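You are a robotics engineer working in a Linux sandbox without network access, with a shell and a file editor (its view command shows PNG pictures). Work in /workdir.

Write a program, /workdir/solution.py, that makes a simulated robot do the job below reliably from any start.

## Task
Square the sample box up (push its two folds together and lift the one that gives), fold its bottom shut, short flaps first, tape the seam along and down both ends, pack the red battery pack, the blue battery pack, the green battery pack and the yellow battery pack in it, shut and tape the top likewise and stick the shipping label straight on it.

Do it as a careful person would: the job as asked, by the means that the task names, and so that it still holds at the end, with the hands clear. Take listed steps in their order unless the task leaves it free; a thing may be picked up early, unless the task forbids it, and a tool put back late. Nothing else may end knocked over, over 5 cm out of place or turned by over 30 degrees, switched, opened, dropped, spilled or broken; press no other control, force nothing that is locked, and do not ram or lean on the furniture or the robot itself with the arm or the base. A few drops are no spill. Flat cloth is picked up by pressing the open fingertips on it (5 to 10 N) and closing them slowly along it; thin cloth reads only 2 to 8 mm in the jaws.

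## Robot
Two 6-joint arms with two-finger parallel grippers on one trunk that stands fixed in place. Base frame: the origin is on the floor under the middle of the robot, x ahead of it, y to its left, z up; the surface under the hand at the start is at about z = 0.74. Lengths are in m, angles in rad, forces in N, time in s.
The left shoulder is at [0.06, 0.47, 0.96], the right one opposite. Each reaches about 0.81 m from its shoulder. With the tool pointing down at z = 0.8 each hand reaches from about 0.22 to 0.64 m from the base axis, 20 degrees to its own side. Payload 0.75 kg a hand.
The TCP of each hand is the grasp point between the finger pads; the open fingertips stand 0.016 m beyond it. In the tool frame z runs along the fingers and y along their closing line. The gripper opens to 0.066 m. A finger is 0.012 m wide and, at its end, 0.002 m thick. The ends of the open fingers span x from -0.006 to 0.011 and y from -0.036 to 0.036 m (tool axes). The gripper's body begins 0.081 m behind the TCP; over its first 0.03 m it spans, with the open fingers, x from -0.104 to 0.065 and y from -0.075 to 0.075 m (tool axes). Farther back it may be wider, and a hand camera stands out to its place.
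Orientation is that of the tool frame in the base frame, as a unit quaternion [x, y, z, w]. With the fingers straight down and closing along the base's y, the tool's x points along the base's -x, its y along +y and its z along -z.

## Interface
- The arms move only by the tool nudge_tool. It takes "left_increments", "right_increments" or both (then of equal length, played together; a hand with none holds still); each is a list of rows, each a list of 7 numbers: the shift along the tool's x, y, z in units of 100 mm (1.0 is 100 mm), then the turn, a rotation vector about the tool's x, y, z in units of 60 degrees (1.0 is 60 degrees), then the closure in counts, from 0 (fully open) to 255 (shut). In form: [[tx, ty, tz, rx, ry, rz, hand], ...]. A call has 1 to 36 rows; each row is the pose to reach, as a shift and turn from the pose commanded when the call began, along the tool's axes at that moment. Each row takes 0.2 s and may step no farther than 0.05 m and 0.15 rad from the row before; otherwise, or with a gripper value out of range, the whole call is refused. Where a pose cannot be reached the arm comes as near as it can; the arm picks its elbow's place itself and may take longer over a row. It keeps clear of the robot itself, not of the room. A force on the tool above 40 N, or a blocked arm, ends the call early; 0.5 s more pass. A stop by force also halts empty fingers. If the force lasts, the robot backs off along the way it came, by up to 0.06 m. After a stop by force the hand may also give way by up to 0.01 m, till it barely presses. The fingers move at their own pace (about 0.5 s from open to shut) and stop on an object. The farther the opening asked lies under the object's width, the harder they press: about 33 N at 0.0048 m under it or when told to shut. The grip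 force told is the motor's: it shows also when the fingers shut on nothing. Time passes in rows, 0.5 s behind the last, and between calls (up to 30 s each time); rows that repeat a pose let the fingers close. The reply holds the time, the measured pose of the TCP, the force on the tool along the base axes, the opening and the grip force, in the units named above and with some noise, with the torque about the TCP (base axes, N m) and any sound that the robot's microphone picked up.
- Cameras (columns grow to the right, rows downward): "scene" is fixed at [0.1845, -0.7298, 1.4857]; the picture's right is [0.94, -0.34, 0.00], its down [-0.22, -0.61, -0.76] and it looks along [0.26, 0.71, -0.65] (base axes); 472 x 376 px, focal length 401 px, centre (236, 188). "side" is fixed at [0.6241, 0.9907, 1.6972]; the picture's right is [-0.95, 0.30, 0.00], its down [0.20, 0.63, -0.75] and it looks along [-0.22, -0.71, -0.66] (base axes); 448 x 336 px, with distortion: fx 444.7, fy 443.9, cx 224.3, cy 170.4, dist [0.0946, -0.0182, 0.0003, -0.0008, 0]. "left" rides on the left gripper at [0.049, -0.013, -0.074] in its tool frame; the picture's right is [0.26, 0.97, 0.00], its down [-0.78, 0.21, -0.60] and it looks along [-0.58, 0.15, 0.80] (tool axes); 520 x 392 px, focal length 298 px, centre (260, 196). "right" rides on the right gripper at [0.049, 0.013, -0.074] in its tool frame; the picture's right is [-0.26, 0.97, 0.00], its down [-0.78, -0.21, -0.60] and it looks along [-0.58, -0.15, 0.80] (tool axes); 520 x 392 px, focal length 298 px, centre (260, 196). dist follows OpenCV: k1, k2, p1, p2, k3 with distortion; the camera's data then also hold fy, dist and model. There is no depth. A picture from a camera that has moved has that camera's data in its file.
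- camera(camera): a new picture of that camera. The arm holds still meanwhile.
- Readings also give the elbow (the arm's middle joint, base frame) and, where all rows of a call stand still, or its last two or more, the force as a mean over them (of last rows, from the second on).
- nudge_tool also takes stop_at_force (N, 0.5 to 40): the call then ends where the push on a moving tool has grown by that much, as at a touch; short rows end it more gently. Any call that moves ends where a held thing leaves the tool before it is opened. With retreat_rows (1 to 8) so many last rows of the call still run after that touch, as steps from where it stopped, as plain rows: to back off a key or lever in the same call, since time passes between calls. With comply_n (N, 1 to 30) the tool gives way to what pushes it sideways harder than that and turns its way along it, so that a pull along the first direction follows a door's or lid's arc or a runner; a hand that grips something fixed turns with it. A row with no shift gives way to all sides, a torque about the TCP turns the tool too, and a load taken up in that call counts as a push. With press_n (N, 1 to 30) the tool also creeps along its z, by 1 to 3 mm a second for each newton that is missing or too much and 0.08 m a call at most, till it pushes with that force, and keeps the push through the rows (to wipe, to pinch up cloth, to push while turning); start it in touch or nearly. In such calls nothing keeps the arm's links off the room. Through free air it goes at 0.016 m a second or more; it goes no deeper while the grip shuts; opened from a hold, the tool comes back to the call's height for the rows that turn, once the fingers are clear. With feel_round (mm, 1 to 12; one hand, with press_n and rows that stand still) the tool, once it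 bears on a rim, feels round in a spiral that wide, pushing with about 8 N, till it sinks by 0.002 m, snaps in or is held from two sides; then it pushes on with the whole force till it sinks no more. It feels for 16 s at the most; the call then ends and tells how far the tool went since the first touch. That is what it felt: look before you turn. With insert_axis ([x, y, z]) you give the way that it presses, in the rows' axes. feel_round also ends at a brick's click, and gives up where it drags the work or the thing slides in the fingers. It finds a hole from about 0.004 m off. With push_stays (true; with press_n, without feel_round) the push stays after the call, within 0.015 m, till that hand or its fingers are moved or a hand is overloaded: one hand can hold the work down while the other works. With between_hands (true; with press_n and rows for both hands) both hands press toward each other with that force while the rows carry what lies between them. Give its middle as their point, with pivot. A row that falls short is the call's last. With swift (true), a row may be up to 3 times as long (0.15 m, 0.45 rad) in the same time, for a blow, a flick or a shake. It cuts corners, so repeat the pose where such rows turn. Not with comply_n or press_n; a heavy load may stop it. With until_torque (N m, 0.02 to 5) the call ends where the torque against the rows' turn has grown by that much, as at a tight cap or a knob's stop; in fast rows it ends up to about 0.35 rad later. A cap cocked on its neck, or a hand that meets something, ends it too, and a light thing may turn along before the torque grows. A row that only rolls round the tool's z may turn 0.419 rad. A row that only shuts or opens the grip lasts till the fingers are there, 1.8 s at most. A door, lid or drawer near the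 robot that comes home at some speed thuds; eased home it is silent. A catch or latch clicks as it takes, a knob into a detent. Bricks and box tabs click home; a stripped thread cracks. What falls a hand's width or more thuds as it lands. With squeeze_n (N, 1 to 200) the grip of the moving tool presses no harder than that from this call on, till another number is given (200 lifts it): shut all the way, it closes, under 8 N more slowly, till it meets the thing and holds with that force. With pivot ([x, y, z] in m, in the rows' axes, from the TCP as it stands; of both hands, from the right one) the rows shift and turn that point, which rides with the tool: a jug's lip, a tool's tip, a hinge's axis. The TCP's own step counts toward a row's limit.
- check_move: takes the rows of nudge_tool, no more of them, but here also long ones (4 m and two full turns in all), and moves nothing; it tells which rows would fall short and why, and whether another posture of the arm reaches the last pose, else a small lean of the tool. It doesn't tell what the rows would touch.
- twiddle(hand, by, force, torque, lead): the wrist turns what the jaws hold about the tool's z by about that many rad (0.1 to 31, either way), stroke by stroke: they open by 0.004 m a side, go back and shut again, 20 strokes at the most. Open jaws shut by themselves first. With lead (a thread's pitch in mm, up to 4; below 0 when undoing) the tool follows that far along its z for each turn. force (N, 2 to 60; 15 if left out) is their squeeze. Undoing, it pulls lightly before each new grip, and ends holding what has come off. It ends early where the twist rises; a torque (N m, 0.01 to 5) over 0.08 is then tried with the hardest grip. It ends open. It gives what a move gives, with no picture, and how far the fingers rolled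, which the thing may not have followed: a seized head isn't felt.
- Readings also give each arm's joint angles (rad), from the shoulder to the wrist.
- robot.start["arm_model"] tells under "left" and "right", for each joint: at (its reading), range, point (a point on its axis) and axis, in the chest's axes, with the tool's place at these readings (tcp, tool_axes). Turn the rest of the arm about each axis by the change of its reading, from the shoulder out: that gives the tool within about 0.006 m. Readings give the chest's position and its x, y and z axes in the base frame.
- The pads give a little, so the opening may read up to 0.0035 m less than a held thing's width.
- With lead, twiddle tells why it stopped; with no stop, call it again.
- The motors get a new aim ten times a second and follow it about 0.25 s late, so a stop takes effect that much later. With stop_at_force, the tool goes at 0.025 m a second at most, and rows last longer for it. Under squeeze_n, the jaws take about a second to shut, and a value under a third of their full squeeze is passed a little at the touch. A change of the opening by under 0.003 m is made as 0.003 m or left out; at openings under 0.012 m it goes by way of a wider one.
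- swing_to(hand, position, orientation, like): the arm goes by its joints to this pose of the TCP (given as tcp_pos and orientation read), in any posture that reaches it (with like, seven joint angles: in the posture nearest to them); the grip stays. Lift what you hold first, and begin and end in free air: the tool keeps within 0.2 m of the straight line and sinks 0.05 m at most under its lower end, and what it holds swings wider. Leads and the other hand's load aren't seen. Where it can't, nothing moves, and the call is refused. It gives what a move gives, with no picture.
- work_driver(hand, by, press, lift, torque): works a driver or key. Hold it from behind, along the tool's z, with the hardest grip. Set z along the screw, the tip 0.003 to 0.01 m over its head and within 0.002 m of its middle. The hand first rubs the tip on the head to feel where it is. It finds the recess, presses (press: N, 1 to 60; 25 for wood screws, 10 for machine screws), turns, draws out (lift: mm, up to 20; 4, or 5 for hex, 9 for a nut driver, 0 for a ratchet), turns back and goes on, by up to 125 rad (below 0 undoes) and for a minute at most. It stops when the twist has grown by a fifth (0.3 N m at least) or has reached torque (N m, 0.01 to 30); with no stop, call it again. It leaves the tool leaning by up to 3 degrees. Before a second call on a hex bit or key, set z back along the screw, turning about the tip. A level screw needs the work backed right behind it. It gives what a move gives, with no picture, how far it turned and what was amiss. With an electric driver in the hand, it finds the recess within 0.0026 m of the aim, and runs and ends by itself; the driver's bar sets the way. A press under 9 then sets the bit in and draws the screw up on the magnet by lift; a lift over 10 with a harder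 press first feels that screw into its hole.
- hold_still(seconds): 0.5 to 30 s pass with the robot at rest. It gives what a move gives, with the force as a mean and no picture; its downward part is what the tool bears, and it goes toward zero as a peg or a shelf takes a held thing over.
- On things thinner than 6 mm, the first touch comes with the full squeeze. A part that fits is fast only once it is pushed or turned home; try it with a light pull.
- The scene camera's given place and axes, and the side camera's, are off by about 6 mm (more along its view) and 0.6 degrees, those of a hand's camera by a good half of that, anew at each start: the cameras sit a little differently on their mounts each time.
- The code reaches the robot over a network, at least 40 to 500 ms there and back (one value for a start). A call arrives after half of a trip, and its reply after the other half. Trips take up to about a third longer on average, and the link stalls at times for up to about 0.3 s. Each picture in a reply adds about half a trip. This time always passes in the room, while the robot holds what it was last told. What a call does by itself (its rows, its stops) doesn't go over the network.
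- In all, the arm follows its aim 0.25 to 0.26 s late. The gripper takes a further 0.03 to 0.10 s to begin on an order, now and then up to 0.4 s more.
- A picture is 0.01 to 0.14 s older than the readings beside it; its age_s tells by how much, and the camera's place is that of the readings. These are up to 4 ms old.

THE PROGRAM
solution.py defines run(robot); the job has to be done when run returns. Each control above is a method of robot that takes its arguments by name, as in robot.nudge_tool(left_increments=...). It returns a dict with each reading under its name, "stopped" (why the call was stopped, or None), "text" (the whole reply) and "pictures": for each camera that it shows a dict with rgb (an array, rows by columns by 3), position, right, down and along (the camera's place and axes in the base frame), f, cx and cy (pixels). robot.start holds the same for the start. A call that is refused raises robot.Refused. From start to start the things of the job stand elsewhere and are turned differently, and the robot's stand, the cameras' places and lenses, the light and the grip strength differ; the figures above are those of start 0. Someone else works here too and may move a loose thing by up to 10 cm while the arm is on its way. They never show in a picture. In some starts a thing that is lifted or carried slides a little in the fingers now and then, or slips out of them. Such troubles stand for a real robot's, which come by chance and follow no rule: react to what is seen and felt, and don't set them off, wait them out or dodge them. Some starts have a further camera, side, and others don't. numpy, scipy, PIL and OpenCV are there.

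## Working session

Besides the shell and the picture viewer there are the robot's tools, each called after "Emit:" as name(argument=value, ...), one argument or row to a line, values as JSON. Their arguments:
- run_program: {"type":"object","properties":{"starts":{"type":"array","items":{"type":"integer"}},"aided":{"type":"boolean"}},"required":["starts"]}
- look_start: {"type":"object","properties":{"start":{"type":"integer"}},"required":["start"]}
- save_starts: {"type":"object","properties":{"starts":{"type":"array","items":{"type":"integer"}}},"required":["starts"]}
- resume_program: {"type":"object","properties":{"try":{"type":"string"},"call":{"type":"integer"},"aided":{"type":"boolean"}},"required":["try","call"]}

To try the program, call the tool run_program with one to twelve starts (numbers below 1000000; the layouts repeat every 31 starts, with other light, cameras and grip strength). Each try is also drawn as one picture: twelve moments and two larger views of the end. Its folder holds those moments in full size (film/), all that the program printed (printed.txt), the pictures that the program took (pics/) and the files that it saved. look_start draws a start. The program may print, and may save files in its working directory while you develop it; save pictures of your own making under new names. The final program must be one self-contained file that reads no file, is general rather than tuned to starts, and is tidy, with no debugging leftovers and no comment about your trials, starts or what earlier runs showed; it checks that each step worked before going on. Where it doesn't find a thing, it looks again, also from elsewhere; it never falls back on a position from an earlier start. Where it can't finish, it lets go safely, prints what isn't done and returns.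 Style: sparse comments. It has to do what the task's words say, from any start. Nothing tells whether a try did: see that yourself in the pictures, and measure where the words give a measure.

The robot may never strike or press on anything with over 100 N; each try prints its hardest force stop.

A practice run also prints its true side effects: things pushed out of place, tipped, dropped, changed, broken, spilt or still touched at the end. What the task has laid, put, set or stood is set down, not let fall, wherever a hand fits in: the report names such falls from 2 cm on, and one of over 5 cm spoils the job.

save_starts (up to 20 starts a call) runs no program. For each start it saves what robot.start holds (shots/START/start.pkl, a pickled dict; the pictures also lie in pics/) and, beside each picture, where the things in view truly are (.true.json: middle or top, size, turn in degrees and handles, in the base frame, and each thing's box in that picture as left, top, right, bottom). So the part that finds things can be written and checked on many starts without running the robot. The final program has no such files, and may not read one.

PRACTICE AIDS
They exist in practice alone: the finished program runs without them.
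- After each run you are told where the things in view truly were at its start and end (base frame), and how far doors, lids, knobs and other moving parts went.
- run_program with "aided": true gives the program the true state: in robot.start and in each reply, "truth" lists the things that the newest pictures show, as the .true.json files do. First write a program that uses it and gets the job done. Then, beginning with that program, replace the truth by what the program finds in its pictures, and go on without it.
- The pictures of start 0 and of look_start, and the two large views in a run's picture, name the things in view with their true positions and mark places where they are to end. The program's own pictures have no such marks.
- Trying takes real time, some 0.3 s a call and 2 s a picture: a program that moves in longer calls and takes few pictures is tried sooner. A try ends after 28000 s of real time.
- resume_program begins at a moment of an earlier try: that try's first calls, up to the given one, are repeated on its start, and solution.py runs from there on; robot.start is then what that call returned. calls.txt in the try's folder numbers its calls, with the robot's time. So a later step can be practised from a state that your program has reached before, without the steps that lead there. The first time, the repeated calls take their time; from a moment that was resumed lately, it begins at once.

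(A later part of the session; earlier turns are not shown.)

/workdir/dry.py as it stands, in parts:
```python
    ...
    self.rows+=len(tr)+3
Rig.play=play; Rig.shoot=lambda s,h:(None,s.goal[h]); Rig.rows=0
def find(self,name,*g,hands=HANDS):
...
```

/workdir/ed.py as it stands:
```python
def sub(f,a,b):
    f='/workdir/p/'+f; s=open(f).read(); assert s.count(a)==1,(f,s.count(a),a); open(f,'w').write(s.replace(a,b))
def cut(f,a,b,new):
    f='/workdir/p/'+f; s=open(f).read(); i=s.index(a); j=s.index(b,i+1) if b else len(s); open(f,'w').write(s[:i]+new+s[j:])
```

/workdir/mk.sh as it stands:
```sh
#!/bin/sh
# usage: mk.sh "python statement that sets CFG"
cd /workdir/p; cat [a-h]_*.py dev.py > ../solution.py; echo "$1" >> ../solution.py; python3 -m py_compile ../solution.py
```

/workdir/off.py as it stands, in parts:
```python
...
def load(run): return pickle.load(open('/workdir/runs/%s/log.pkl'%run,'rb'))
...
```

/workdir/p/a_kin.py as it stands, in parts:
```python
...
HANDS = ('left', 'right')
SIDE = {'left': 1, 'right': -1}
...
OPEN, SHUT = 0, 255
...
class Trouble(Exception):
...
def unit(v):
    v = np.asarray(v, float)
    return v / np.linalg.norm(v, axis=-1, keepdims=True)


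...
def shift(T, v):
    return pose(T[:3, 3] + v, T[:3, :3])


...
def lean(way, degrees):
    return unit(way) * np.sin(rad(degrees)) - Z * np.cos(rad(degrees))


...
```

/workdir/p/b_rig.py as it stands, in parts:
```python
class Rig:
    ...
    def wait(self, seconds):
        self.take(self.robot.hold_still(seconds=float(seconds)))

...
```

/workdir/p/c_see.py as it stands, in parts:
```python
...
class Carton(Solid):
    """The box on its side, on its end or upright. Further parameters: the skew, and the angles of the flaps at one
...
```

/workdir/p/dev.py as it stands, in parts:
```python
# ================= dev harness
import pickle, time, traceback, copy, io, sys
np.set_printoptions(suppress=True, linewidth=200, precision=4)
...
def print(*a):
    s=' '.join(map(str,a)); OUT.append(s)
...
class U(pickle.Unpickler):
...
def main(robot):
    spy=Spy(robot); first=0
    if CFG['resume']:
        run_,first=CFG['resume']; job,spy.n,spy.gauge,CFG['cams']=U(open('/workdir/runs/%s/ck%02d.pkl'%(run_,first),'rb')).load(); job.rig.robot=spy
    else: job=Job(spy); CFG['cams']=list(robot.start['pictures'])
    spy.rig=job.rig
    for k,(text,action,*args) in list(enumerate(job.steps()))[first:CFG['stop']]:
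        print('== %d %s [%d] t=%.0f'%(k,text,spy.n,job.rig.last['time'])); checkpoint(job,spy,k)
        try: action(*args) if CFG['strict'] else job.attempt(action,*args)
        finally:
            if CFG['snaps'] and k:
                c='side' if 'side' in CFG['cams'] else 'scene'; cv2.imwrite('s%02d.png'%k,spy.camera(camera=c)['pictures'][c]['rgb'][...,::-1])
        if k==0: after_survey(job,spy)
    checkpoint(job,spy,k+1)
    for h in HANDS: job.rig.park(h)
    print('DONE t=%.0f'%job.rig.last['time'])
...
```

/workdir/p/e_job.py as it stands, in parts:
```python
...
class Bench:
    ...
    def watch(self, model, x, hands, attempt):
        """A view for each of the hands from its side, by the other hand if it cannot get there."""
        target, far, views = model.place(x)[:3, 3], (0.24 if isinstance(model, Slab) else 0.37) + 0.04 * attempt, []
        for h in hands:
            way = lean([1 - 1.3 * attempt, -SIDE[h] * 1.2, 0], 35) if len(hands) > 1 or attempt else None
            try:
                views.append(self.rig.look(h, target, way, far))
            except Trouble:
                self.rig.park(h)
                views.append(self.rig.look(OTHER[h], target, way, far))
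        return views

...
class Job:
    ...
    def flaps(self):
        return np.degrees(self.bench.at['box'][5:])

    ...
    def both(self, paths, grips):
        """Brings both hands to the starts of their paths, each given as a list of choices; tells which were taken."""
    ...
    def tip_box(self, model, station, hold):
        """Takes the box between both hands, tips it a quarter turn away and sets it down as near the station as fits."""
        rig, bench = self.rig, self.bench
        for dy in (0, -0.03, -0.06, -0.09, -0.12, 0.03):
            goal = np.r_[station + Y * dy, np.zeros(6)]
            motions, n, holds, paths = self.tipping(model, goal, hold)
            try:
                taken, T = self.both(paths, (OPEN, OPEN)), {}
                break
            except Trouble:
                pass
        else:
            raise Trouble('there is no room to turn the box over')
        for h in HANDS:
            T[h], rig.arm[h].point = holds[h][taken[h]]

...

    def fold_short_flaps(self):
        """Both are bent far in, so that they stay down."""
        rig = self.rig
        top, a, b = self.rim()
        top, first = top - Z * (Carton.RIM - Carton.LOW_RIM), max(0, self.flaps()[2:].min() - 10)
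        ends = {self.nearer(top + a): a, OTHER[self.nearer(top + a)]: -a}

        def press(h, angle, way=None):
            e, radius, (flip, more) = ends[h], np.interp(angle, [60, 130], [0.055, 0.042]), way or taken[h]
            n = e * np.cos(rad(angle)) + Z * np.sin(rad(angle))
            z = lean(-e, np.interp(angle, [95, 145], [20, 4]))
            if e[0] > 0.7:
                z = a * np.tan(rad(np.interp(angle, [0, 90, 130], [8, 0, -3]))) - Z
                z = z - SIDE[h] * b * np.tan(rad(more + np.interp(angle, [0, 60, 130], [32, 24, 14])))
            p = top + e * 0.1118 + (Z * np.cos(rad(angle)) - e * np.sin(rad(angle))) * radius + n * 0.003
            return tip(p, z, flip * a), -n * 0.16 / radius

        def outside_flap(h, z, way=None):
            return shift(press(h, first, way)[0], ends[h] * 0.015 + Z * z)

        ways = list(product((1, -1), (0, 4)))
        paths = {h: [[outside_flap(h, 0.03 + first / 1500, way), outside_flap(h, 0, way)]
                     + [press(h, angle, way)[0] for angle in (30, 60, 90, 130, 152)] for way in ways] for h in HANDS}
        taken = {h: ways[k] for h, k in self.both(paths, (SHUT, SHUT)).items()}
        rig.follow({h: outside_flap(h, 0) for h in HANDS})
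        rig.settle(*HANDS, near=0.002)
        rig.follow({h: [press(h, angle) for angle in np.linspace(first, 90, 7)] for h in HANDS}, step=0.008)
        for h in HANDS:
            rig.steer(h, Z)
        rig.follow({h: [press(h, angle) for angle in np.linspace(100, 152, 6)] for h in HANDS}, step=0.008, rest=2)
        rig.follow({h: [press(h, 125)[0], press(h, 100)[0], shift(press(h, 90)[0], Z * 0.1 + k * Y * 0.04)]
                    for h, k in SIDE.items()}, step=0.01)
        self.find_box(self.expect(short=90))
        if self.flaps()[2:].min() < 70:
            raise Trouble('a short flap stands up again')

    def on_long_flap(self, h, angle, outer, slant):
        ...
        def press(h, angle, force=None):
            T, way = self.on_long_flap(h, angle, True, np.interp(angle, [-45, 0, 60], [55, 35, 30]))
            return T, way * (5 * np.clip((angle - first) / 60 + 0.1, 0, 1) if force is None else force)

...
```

View /workdir/v/a.png

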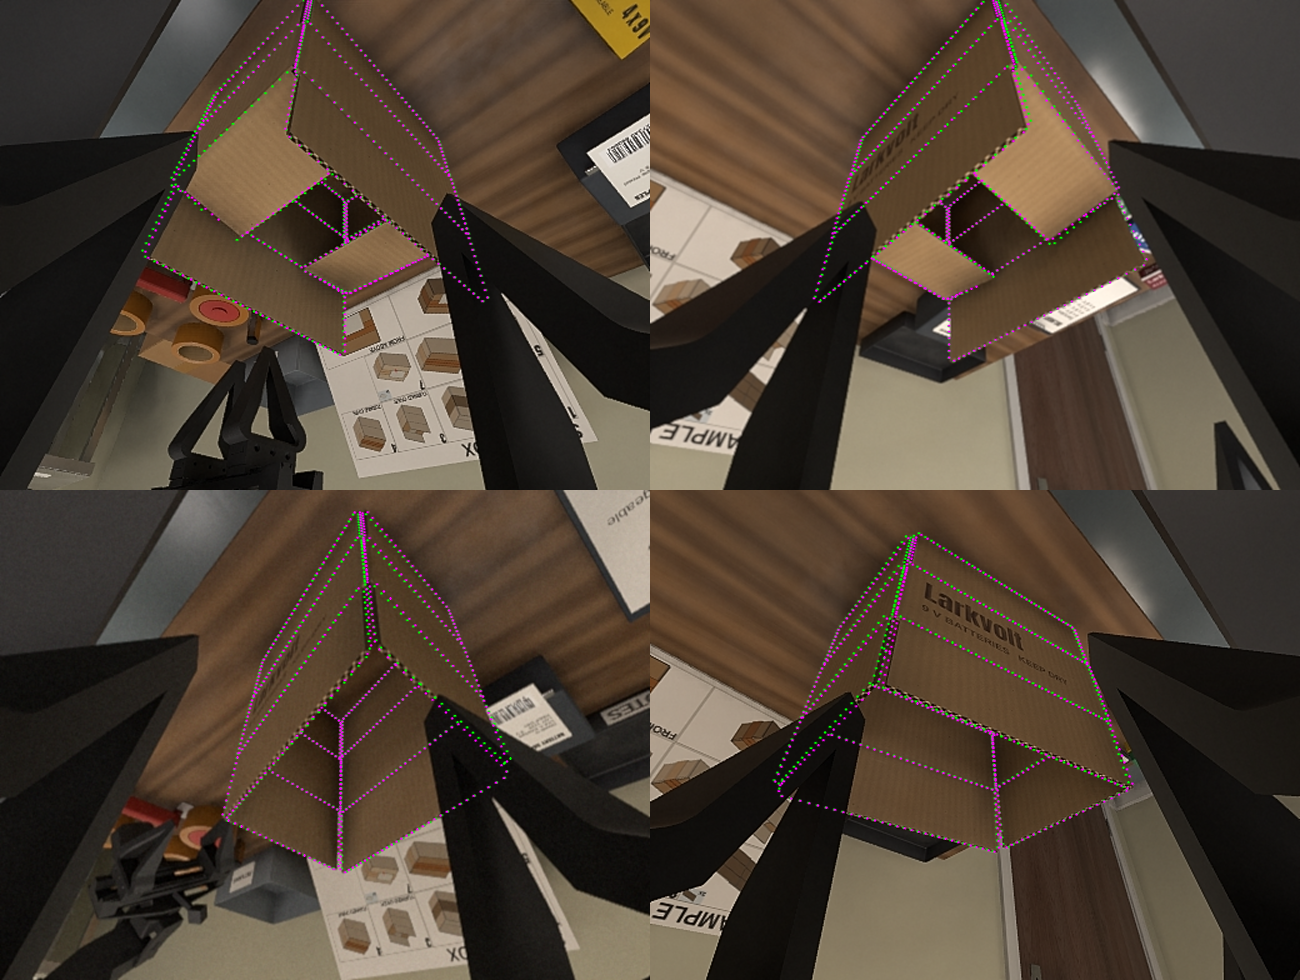

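```bash
cd /workdir; cat > e.py <<'EOF'
exec(open('ed.py').read())
sub('e_job.py',"way = lean([1 - 1.3 * attempt, -SIDE[h] * 1.2, 0], 35)","way = lean([0.55 + SIDE[h] * (0.5 - attempt), -SIDE[h], 0], 35)")
sub('e_job.py',"self.both(paths, (OPEN, OPEN)), {}","self.both(paths, (SHUT, OPEN)), {}")
sub('e_job.py','''    def fold_short_flaps(self):
        """Both are bent far in, so that they stay down."""
''','''    def fold_short_flaps(self):
        for attempt in range(4):
            if self.flaps()[2:].min() > 87 - attempt:
                return
            self.bend_short_flaps()
        raise Trouble('a short flap stands up again')

    def bend_short_flaps(self):
        """Both are held bent far in, so that they stay down."""
''')
sub('e_job.py',"""np.linspace(100, 152, 6)] for h in HANDS}, step=0.008, rest=2)
""","""np.linspace(100, 152, 6)] for h in HANDS}, step=0.008)
        rig.wait(5 if first < 45 else 2)
""")
sub('e_job.py',"""        if self.flaps()[2:].min() < 70:
            raise Trouble('a short flap stands up again')
""","")
sub('e_job.py',"for angle in (30, 60, 90, 130, 152)] for way","for angle in np.linspace(first, 152, 6)] for way")
sub('e_job.py',"""            return shift(press(h, first, way)[0], ends[h] * 0.015 + Z * z)""","""            T, force = press(h, first, way)
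            return shift(T, Z * z - 0.015 * unit(force))""")
sub('e_job.py',"first = top - Z * (Carton.RIM - Carton.LOW_RIM), max(0, self.flaps()[2:].min() - 10)","first = top - Z * (Carton.RIM - Carton.LOW_RIM), np.clip(self.flaps()[2:].min() - 5, 0, 80)")
EOF
python3 e.py; ./mk.sh "CFG.update(resume=('046_start0',5))"; python3 dry.py 0 12
```

```text
#### layout 0
  packs [('r', 0.31, 0.42, 0, 1), ('b', 0.3, 0.31, -67, 1), ('g', 0.34, 0.21, 0, 1), ('y', 0.46, 0.24, 10, 1)]
4 square the box up 0s [] Traceback (most recent call last):
  File "/workdir/p/e_job.py", line 431, in square
    self.bend_box()
    ~~~~~~~~~~~~~^^
  File "/workdir/p/e_job.py", line 473, in bend_box
    rig.wait(np.clip(0.5 * (90 - first), 1, 5))
    ~~~~~~~~^^^^^^^^^^^^^^^^^^^^^^^^^^^^^^^^^^^
  File "/workdir/p/b_rig.py", line 124, in wait
    self.take(self.robot.hold_still(seconds=float(seconds)))
              ^^^^^^^^^^^^^^^^^^^^^
AttributeError: 'Bot' object has no attribute 'hold_still'

  4 s cpu, 107 s robot, box [ 0.373 -0.121 -1.771]
#### layout 12
  packs [('r', 0.31, 0.22, 0, 3), ('b', 0.31, 0.22, 0, 2), ('g', 0.57, -0.22, 60, 1), ('y', 0.31, 0.22, 0, 1)]
4 square the box up 0s [] Traceback (most recent call last):
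  File "/workdir/p/e_job.py", line 431, in square
    self.bend_box()
    ~~~~~~~~~~~~~^^
  File "/workdir/p/e_job.py", line 473, in bend_box
    rig.wait(np.clip(0.5 * (90 - first), 1, 5))
    ~~~~~~~~^^^^^^^^^^^^^^^^^^^^^^^^^^^^^^^^^^^
  File "/workdir/p/b_rig.py", line 124, in wait
    self.take(self.robot.hold_still(seconds=float(seconds)))
              ^^^^^^^^^^^^^^^^^^^^^
AttributeError: 'Bot' object has no attribute 'hold_still'

  9 s cpu, 175 s robot, box [ 0.372 -0.17  -1.771]
```

```bash
cd /workdir; cat > e.py <<'EOF'
exec(open('ed.py').read())
cut('dev.py',"    if CFG['resume']:","    spy.rig=job.rig","""    if robot.start['time']>1:
        cks=[(f,U(open(f,'rb')).load()) for r in CFG['resume'] for f in glob.glob('/workdir/runs/%s*/ck*.pkl'%r)]
        f,ck=min(cks,key=lambda c:abs(c[1][0].rig.last['time']-robot.start['time'])+100*np.abs(np.array(c[1][0].rig.last['left_tcp_pos'])-robot.start['left_tcp_pos']).max()); first=int(f[-6:-4])
        job,spy.n,spy.gauge,CFG['cams']=ck; job.rig.robot=spy; print('resumed',f,job.rig.last['time'],robot.start['time'])
        exec(CFG.get('do',''),globals(),locals())
    else: job=Job(spy); CFG['cams']=list(robot.start['pictures'])
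""")
sub('dev.py',"import pickle, time,","import glob, pickle, time,")
EOF
python3 e.py; sed -i 's/^Rig.play=play;/Rig.wait=lambda *a:None; Rig.play=play;/' dry.py; ./mk.sh "CFG.update(resume=['046'])"; python3 dry.py 0 12
```

```text
#### layout 0
  packs [('r', 0.31, 0.42, 0, 1), ('b', 0.3, 0.31, -67, 1), ('g', 0.34, 0.21, 0, 1), ('y', 0.46, 0.24, 10, 1)]
  13 s cpu, 835 s robot, box [ 0.365 -0.015  0.035]
#### layout 12
  packs [('r', 0.31, 0.22, 0, 3), ('b', 0.31, 0.22, 0, 2), ('g', 0.57, -0.22, 60, 1), ('y', 0.31, 0.22, 0, 1)]
  16 s cpu, 929 s robot, box [ 0.365 -0.015  0.035]
```

Emit:
resume_program(
  try="046_start0",
  call=178,
  aided=true,
)

```text
start 0: the program ran to its end; ended at 452 s after 12 calls; force stops 0; side effects: none; picture: runs/047_start0/film.png
truly, at the start (base frame, m): sample box middle [0.406, -0.097, 0.742], turned -71.0 degrees; battery pack middle [0.334, 0.134, 0.75], turned 167.0 degrees; sample box inside top [0.368, -0.11, 0.818], turned -71.0 degrees; battery pack middle [0.301, 0.311, 0.75], turned -67.0 degrees; battery pack middle [0.473, 0.112, 0.75], turned 18.0 degrees; battery pack middle [0.46, 0.237, 0.75], turned 10.0 degrees; shipping label middle [0.607, 0.198, 0.815], turned -85.0 degrees; sample box left bottom flap middle [0.319, -0.09, 0.748], turned to 0.0 degrees (shut 90.0, open 0.0); sample box front bottom flap middle [0.327, -0.124, 0.742], turned to 0.0 degrees (shut 90.0, open 0.0); sample box left wall middle [0.395, -0.064, 0.748], turned to 2.0 degrees (shut 90.0, open 0.0); sample box left top flap middle [0.47, -0.038, 0.748], turned to 0.0 degrees (shut 90.0, open 0.0); clipboard middle [0.5, 0.375, 0.746], turned -88.0 degrees; sample box back bottom flap middle [0.375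, -0.266, 0.751], turned to 0.0 degrees (shut 90.0, open 0.0); sample box front top flap middle [0.485, -0.07, 0.742], turned to 0.0 degrees (shut 90.0, open 0.0); sample box back wall middle [0.454, -0.239, 0.751], turned to 178.0 degrees (shut 90.0, open 0.0); label feeder middle [0.633, 0.2, 0.777], turned -85.0 degrees
truly, at the end (base frame, m): sample box middle [0.372, -0.054, 0.742], turned -78.0 degrees; battery pack middle [0.308, 0.421, 0.75], turned -180.0 degrees; battery pack middle [0.301, 0.311, 0.75], turned -67.0 degrees; battery pack middle [0.339, 0.211, 0.75], turned 0.0 degrees; battery pack middle [0.46, 0.237, 0.75], turned 10.0 degrees; shipping label middle [0.607, 0.198, 0.815], turned -85.0 degrees; sample box back wall middle [0.372, -0.056, 0.895], turned to 91.0 degrees (shut 90.0, open 0.0); sample box back top flap middle [0.454, -0.039, 0.895], turned to 0.0 degrees (shut 90.0, open 0.0); sample box right wall middle [0.395, -0.164, 0.819], turned to 89.0 degrees (shut 90.0, open 0.0); sample box back bottom flap middle [0.29, -0.073, 0.895], turned to 0.0 degrees (shut 90.0, open 0.0); sample box right top flap middle [0.473, -0.148, 0.818], turned to -0.0 degrees (shut 90.0, open 0.0); sample box right bottom flap middle [0.317, -0.181, 0.818], turned to -0.0 degrees (shut 90.0, open 0.0); sample box left wall middle [0.349, 0.055, 0.819], turned to 89.0 degrees (shut 90.0, open 0.0); sample box left top flap middle [0.427, 0.071, 0.819], turned to 0.0 degrees (shut 90.0, open 0.0); sample box left bottom flap middle [0.27, 0.038, 0.819], turned to 0.0 degrees (shut 90.0, open 0.0); sample box front top flap middle [0.454, -0.036, 0.743], turned to 1.3 degrees (shut 90.0, open 0.0)
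truly, parts that move: sample box left bottom flap turns from 90 (shut) to 0 (open) degrees: 0 at the start, 0 to 0 on the way, 0 at the end; sample box front bottom flap turns from 90 (shut) to 0 (open) degrees: 0 at the start, 0 to 0.2 on the way, 0.2 at the end; sample box left wall turns from 90 (shut) to 0 (open) degrees: 2 at the start, 2 to 135 on the way, 89 at the end; sample box left top flap turns from 90 (shut) to 0 (open) degrees: 0 at the start, 0 to 0 on the way, 0 at the end; sample box back bottom flap turns from 90 (shut) to 0 (open) degrees: 0 at the start, 0 to 0 on the way, 0 at the end; sample box front top flap turns from 90 (shut) to 0 (open) degrees: 0 at the start, 0 to 2.4 on the way, 1.3 at the end; sample box back wall turns from 90 (shut) to 0 (open) degrees: 178 at the start, 45 to 178 on the way, 91 at the end; sample box back top flap turns from 90 (shut) to 0 (open) degrees: 0 at the start, 0 to 0 on the way, 0 at the end
['== 6 fold the short bottom flaps [224] t=420']
FAILED Refused('row 1 steps farther than a row can; nothing moved') [('fold_short_flaps', 1564), ('bend_short_flaps', 1601), ('find_box', 1354), ('find', 1943), ('find', 1076), ('watch', 1941), ('watc
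```

Emit:
resume_program(
  try="046_start4",
  call=207,
  aided=true,
)

```text
start 4: the program ran to its end; ended at 418 s after 17 calls; force stops 0; side effects: none; picture: runs/048_start4/film.png
truly, at the start (base frame, m): sample box middle [0.355, -0.174, 0.742], turned -64.0 degrees; battery pack middle [0.302, 0.03, 0.75], turned 76.0 degrees; sample box inside top [0.32, -0.191, 0.818], turned -64.0 degrees; battery pack middle [0.311, 0.222, 0.75], turned 86.0 degrees; battery pack middle [0.433, 0.02, 0.75], turned -46.0 degrees; battery pack middle [0.504, 0.126, 0.75], turned -6.0 degrees; shipping label middle [0.613, 0.048, 0.815], turned -90.0 degrees; sample box left wall middle [0.34, -0.142, 0.748], turned to 2.0 degrees (shut 90.0, open 0.0); sample box left top flap middle [0.412, -0.107, 0.748], turned to 0.0 degrees (shut 90.0, open 0.0); sample box front top flap middle [0.431, -0.137, 0.742], turned to 0.0 degrees (shut 90.0, open 0.0); sample box left bottom flap middle [0.268, -0.177, 0.748], turned to 0.0 degrees (shut 90.0, open 0.0); sample box front bottom flap middle [0.28, -0.211, 0.742], turned to 0.0 degrees (shut 90.0, open 0.0); sample box back wall middle [0.421, -0.308, 0.751], turned to 178.0 degrees (shut 90.0, open 0.0); sample box back top flap middle [0.497, -0.271, 0.751], turned to 0.0 degrees (shut 90.0, open 0.0); sample box back bottom flap middle [0.346, -0.345, 0.751], turned to 0.0 degrees (shut 90.0, open 0.0); sample box right wall middle [0.437, -0.34, 0.744], turned to 2.0 degrees (shut 90.0, open 0.0)
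truly, at the end (base frame, m): sample box middle [0.354, -0.122, 0.742], turned -79.0 degrees; battery pack middle [0.311, 0.222, 0.77], turned 87.0 degrees; battery pack middle [0.311, 0.222, 0.75], turned 86.0 degrees; battery pack middle [0.318, 0.328, 0.77], turned -1.0 degrees; battery pack middle [0.319, 0.326, 0.75], turned -1.0 degrees; shipping label middle [0.613, 0.048, 0.815], turned -90.0 degrees; sample box back wall middle [0.36, -0.154, 0.892], turned to 102.7 degrees (shut 90.0, open 0.0); sample box back top flap middle [0.442, -0.138, 0.891], turned to 1.6 degrees (shut 90.0, open 0.0); sample box back bottom flap middle [0.278, -0.171, 0.892], turned to 0.0 degrees (shut 90.0, open 0.0); sample box right wall middle [0.379, -0.248, 0.816], turned to 77.3 degrees (shut 90.0, open 0.0); sample box right top flap middle [0.457, -0.232, 0.816], turned to 0.7 degrees (shut 90.0, open 0.0); sample box right bottom flap middle [0.301, -0.264, 0.816], turned to -0.0 degrees (shut 90.0, open 0.0); sample box left wall middle [0.335, -0.029, 0.817], turned to 77.3 degrees (shut 90.0, open 0.0); sample box left top flap middle [0.413, -0.013, 0.817], turned to 0.1 degrees (shut 90.0, open 0.0); sample box front top flap middle [0.436, -0.106, 0.742], turned to 1.1 degrees (shut 90.0, open 0.0); sample box left bottom flap middle [0.256, -0.045, 0.817], turned to 0.0 degrees (shut 90.0, open 0.0)
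truly, parts that move: sample box left wall turns from 90 (shut) to 0 (open) degrees: 2 at the start, 2 to 135 on the way, 77.3 at the end; sample box left top flap turns from 90 (shut) to 0 (open) degrees: 0 at the start, 0 to 0.2 on the way, 0.1 at the end; sample box front top flap turns from 90 (shut) to 0 (open) degrees: 0 at the start, 0 to 1.1 on the way, 1.1 at the end; sample box left bottom flap turns from 90 (shut) to 0 (open) degrees: 0 at the start, 0 to 0 on the way, 0 at the end; sample box front bottom flap turns from 90 (shut) to 0 (open) degrees: 0 at the start, 0 to 0.1 on the way, 0.1 at the end; sample box back wall turns from 90 (shut) to 0 (open) degrees: 178 at the start, 45 to 178 on the way, 102.7 at the end; sample box back top flap turns from 90 (shut) to 0 (open) degrees: 0 at the start, 0 to 1.6 on the way, 1.6 at the end; sample box back bottom flap turns from 90 (shut) to 0 (open) degrees: 0 at the start, 0 to 0 on the way, 0 at the end
['== 5 stand the box bottom up [196] t=364']
FAILED Refused('row 1 steps farther than a row can; nothing moved') [('stand_up', 1513), ('tip_box', 1509), ('find_box', 1354), ('find', 1943), ('find', 1076), ('watch', 1941), ('watch', 1092), ('look
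```

```bash
cd /workdir; ls; wc -l p/*.py; cat mk.sh; cat p/dev.py
```

```text
__pycache__
an.py
ba.py
ba2.py
ba3.py
ba4.py
cal_0.pkl
cal_8.pkl
crop.py
dry.py
dryall.sh
e.py
ed.py
fr.py
fv.py
last.sh
lay.py
lg.py
lglib.py
mk.sh
off.py
p
pics
runs
shots
solution.py
src
start0
t0.py
t1.py
t10.py
t11.py
t12.py
t13.py
t14.py
t15.py
t16.py
t17.py
t18.py
t19.py
t2.py
t20.py
t21.py
t22.py
t23.py
t24.py
t25.py
t26.py
t27.py
t28.py
t3.py
t4.py
t5.py
t6.py
t7.py
t8.py
t9.py
tab.py
tools.py
v
x8.py
x_station.py
   231 p/a_kin.py
   229 p/b_rig.py
   392 p/c_see.py
   126 p/d_cal.py
    35 p/dense.py
   155 p/dev.py
   898 p/e_job.py
    32 p/x1.py
  2098 total
#!/bin/sh
# usage: mk.sh "python statement that sets CFG"
cd /workdir/p; cat [a-h]_*.py dev.py > ../solution.py; echo "$1" >> ../solution.py; python3 -m py_compile ../solution.py


# ================= dev harness
import glob, pickle, time, traceback, copy, io, sys
np.set_printoptions(suppress=True, linewidth=200, precision=4)
LOG = []; FINDS = []; CFG = dict(resume=None, stop=99, fix=True, snaps=True, strict=True)
import builtins
OUT=[]
def print(*a):
    s=' '.join(map(str,a)); OUT.append(s)
class Spy:
    def __init__(self, robot):
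        self.r = robot; self.start = robot.start; self.Refused = robot.Refused; self.n = 0; self.truth = []; self.rig=None; self.gauge=np.eye(4)
    def __getattr__(self, name):
        if name.startswith('__'): raise AttributeError(name)
        def call(**k):
            r = getattr(self.r, name)(**k); self.n += 1
            if name=='camera' and r.get('truth'): self.truth += [dict(t,n=self.n) for t in r['truth']]
            g=self.rig; f=sys._getframe(1); where=[]
            while f and f.f_code.co_name not in ('main','attempt'): where.append('%s:%d'%(f.f_code.co_name,f.f_lineno)); f=f.f_back
            LOG.append(dict(n=self.n, call=name, args=k, where=where[::-1], reply={a:b for a,b in r.items() if a not in('text','pictures')}, **({} if g is None else dict(goal={h:g.goal[h].copy() for h in HANDS}, push=dict(g.push)))))
            if name!='camera':
                extra=[l for l in r['text'].split('\n') if not l.startswith(('time','left','right','chest','stops so far','heard: rip'))]
                if extra: print('   [%d]'%self.n, where[::-1][:2], ' | '.join(extra)[:200])
            return r
        return call
def true_state(T, name, model, x, gauge):
    """parameters from the truth, in the calibrated frame"""
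    x=np.array(x,float); P=lambda p: apply(gauge,p); dy=plan(gauge)[2]
    if name!='box':
        tn={'gun':'red tape gun','label':'shipping label'}.get(name,'battery pack'); c=[t for t in T if t['name']==tn]
        if not c: return None
        n=max(t['n'] for t in c) if tn!='battery pack' else 0
        t=min([t for t in c if t['n']>=n],key=lambda t:np.linalg.norm(P(t['centre'])-model.place(x)[:3,3])); x[:2]=P(t['centre'])[:2]
        yaw=rad(t['yaw']+(90 if name=='label' else 0))+dy; x[2]+=wrap(yaw-x[2],2*np.pi if name=='gun' else np.pi)
        x[3]=t['centre'][2]-TABLE-(0.029 if name=='gun' else model.height-model.half[2]); return x
    D={t['name'][11:]:t for t in T if t['name'].startswith('sample box')}
    def pts(x,flip):
        Bk=model.blocks(x); out={}
        for k,n in enumerate(np.array(['back','front','right','left'])[flip[0]]):
            W,half=Bk[3*k]; out['' if n=='front' else n+' wall']=('centre',W[:3,3],None)
            for j,(e,en) in enumerate(zip((1,-1),flip[1])): out['%s %s flap'%(n,en)]=('pivot',apply(W,[0,0,e*half[2]]),5+k if j==0 else None)
        return out
    best=None
    for flip in product(([0,1,2,3],[1,0,3,2],[1,0,2,3],[0,1,3,2]),(['bottom','top'],['top','bottom'])):
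        ks=[k for k in pts(x,flip) if k in D]
        if len(ks)<3: return None
        def res(p):
            o=pts(np.r_[p,x[5:]],flip); return np.r_[np.concatenate([o[k][1]-P(D[k][o[k][0]]) for k in ks]),(p-x[:5])*[0,0,1e-3,0,1e-3]]
        r=least_squares(res,x[:5],max_nfev=8)
        if abs(r.x[2]-x[2])<0.8 and (best is None or r.cost<best[0].cost): best=r,flip,ks
    if best is None: return None
    r,flip,ks=best; x[:5]=r.x; o=pts(x,flip)
    for k in range(5,9): x[k]=np.nan
    for k in ks:
        if o[k][2]: x[o[k][2]]=rad(D[k]['now'])
    if np.abs(r.fun).max()>0.004: print('      truth fits badly %.3f'%np.abs(r.fun).max())
    return x
def packv(views): return [(cv2.imencode('.png',v.rgb)[1],v.f,v.middle,v.place,np.packbits(v.free>0.5)) for v in views]
def fmt(x): return ' '.join('%.1f'%v for v in np.r_[x[:2]*1000,np.degrees(x[2]),x[3]*1000,np.degrees(x[4:])])
_find=Bench.find
def find(self,name,*guesses,hands=HANDS):
    spy=self.rig.robot; n0=spy.n; gs=guesses or [(self.model[name],self.at[name])]; seen=[]
    def watch(*a):
        v=Bench.watch(self,*a); seen.append(v); return v
    self.watch=watch; k=None
    try: k=_find(self,name,*guesses,hands=hands)
    finally:
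        del self.watch
        T=[t for t in spy.truth if t['n']>n0]; model,x=(self.model[name],self.at[name]) if k is not None else gs[0]
        tx=true_state(T,name,model,x,spy.gauge) if T else None
        FINDS.append(dict(n=spy.n,name=name,guesses=gs,views=[packv(v) for v in seen],k=k,x=x,true=tx,T=T))
        sc=snap(seen[-1],model,x,model.spread,(2,))[1] if seen else 0
        print('  [%d] %s k=%s looks=%d share %.2f at %s'%(spy.n,name,k,len(seen),sc,fmt(x)), '' if tx is None else '| err '+fmt(x-tx))
    if CFG['fix'] and tx is not None:
        tx=np.where(np.isnan(tx),x,tx); e=np.abs(x-tx)
        if e[:2].max()>0.005 or e[2]>0.04 or (e[4:]>0.15).any(): print('      FIXED'); self.note(name,model,tx)
    return k
Bench.find=find
_unmoved=Bench.unmoved
def unmoved(self,name,h):
    rig=self.rig; shoot=rig.shoot; got=[]
    rig.shoot=lambda h: got.append(shoot(h)) or got[-1]
    try: ok=_unmoved(self,name,h)
    finally: del rig.shoot
    m,b=self.model[name],self.at[name]; x,sh=snap([got[0][0]],m,b,m.spread*0.3,(12,8,5,3,3))
    FINDS.append(dict(n=rig.robot.n,name=name,guesses=[(m,b)],views=[packv([got[0][0]])],k='near',x=x,true=None))
    print('  [%d] near %s %s share %.2f moved %s'%(rig.robot.n,name,ok,sh,fmt((x-b)[:4])))
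    return ok
Bench.unmoved=unmoved
_measure=Job.measure_gun
def measure_gun(self):
    rig=self.rig; shoot=rig.shoot; got=[]; H=self.gun; n0=rig.robot.n
    rig.shoot=lambda h: got.append(shoot(h)) or got[-1]
    try: _measure(self)
    finally: del rig.shoot
    D=inv(H)@self.gun; s='  [%d] in hand: roller %s turn %s'%(rig.robot.n,((apply(D,Gun.ROLLER)-Gun.ROLLER)*1000).round(1),np.degrees(rotvec(D[:3,:3])).round(1))
    if rig.robot.truth:
        rig.robot.camera(camera='side' if 'side' in CFG['cams'] else 'scene')
        for t in [t for t in rig.robot.truth if t['n']>n0 and t['name']=='red tape gun'][-1:]:
            G=inv(rig.now('right')@self.gun)@rig.robot.gauge; s+=' true: centre %s handle %s'%(((apply(G,t['centre'])-[0,0,0.029])*1000).round(),((apply(G,t['handles'][0])-[-0.094,-0.0175,0.029])*1000).round())
    FINDS.append(dict(n=rig.robot.n,name='held',H=H,H2=self.gun,views=[packv([got[0][0]])],k='held')); print(s)
Job.measure_gun=measure_gun
_scan=Bench.scan
def scan(self):
    shots=_scan(self); self.rig.robot.shots=shots; return shots
Bench.scan=scan
def after_survey(job,spy):
    b=job.bench; P=[];Q=[]
    for name in PACKS+('gun','label'):
        tx=true_state(spy.truth,name,b.model[name],b.at[name],np.eye(4))
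        if tx is not None and np.linalg.norm((tx-b.at[name])[:2])<0.02: P.append(tx[:2]); Q.append(b.at[name][:2])
    if P:
        P=np.c_[P,np.full(len(P),TABLE)]; Q=np.c_[Q,np.full(len(Q),TABLE)]
        r=least_squares(lambda p:(apply(flat(*p,0),P)-Q).ravel(),np.zeros(3),loss='soft_l1',f_scale=0.001); spy.gauge=flat(*r.x,0); print('  gauge',((apply(spy.gauge,[.4,0,0])-[.4,0,0])*1000).round(1),'%.2f'%np.degrees(r.x[2]))
    V=[v for *_,v in spy.shots]
    for name in b.at:
        m=b.model[name]; tx=true_state(spy.truth,name,m,b.at[name],spy.gauge) if spy.truth else None
        print('  %s share %.2f at %s'%(name,snap(V,m,b.at[name],m.spread,(2,))[1],fmt(b.at[name][:4])),'' if tx is None else '| err '+fmt((b.at[name]-tx)[:4]))
    pickle.dump(([(h,q) for h,q,_ in spy.shots],packv(V),job.rig.lens,spy.truth,spy.gauge),open('survey.pkl','wb'))
def checkpoint(job,spy,k):
    job.rig.robot=None; views=job.bench.__dict__.pop('views',None); last=job.rig.last; job.rig.last={a:b for a,b in last.items() if a!='pictures'}
    class P(pickle.Pickler):
        def persistent_id(self,o): return o.__name__ if isinstance(o,type) and globals().get(o.__name__) is o and o.__module__==Job.__module__ else None
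    P(open('ck%02d.pkl'%k,'wb')).dump((job,spy.n,spy.gauge,CFG['cams'])); job.rig.robot=spy; job.bench.views=views
    return P
class U(pickle.Unpickler):
    def persistent_load(self,name): return globals()[name]
class PP(pickle.Pickler):
    def persistent_id(self,o): return o.__name__ if isinstance(o,type) and globals().get(o.__name__) is o and o.__module__==Job.__module__ else None
def main(robot):
    spy=Spy(robot); first=0
    if robot.start['time']>1:
        cks=[(f,U(open(f,'rb')).load()) for r in CFG['resume'] for f in glob.glob('/workdir/runs/%s*/ck*.pkl'%r)]
        f,ck=min(cks,key=lambda c:abs(c[1][0].rig.last['time']-robot.start['time'])+100*np.abs(np.array(c[1][0].rig.last['left_tcp_pos'])-robot.start['left_tcp_pos']).max()); first=int(f[-6:-4])
        job,spy.n,spy.gauge,CFG['cams']=ck; job.rig.robot=spy; print('resumed',f,job.rig.last['time'],robot.start['time'])
        exec(CFG.get('do',''),globals(),locals())
    else: job=Job(spy); CFG['cams']=list(robot.start['pictures'])
    spy.rig=job.rig
    for k,(text,action,*args) in list(enumerate(job.steps()))[first:CFG['stop']]:
        print('== %d %s [%d] t=%.0f'%(k,text,spy.n,job.rig.last['time'])); checkpoint(job,spy,k)
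        try: action(*args) if CFG['strict'] else job.attempt(action,*args)
        finally:
            if CFG['snaps'] and k:
                c='side' if 'side' in CFG['cams'] else 'scene'; cv2.imwrite('s%02d.png'%k,spy.camera(camera=c)['pictures'][c]['rgb'][...,::-1])
        if k==0: after_survey(job,spy)
    checkpoint(job,spy,k+1)
    for h in HANDS: job.rig.park(h)
    print('DONE t=%.0f'%job.rig.last['time'])
def run(robot):
    try: main(robot)
    except Exception as e: print('FAILED',repr(e),[(f.name,f.lineno) for f in traceback.extract_tb(e.__traceback__)[2:]])
    finally:
        PP(open('log.pkl','wb')).dump((LOG,FINDS)); open('out.txt','w').write('\n'.join(OUT)+'\n')
        builtins.print([s for s in OUT if s.startswith('==')][-1:],*[s[:200] for s in OUT if s.startswith(('trouble','FAILED','DONE'))][-4:],sep='\n')
```

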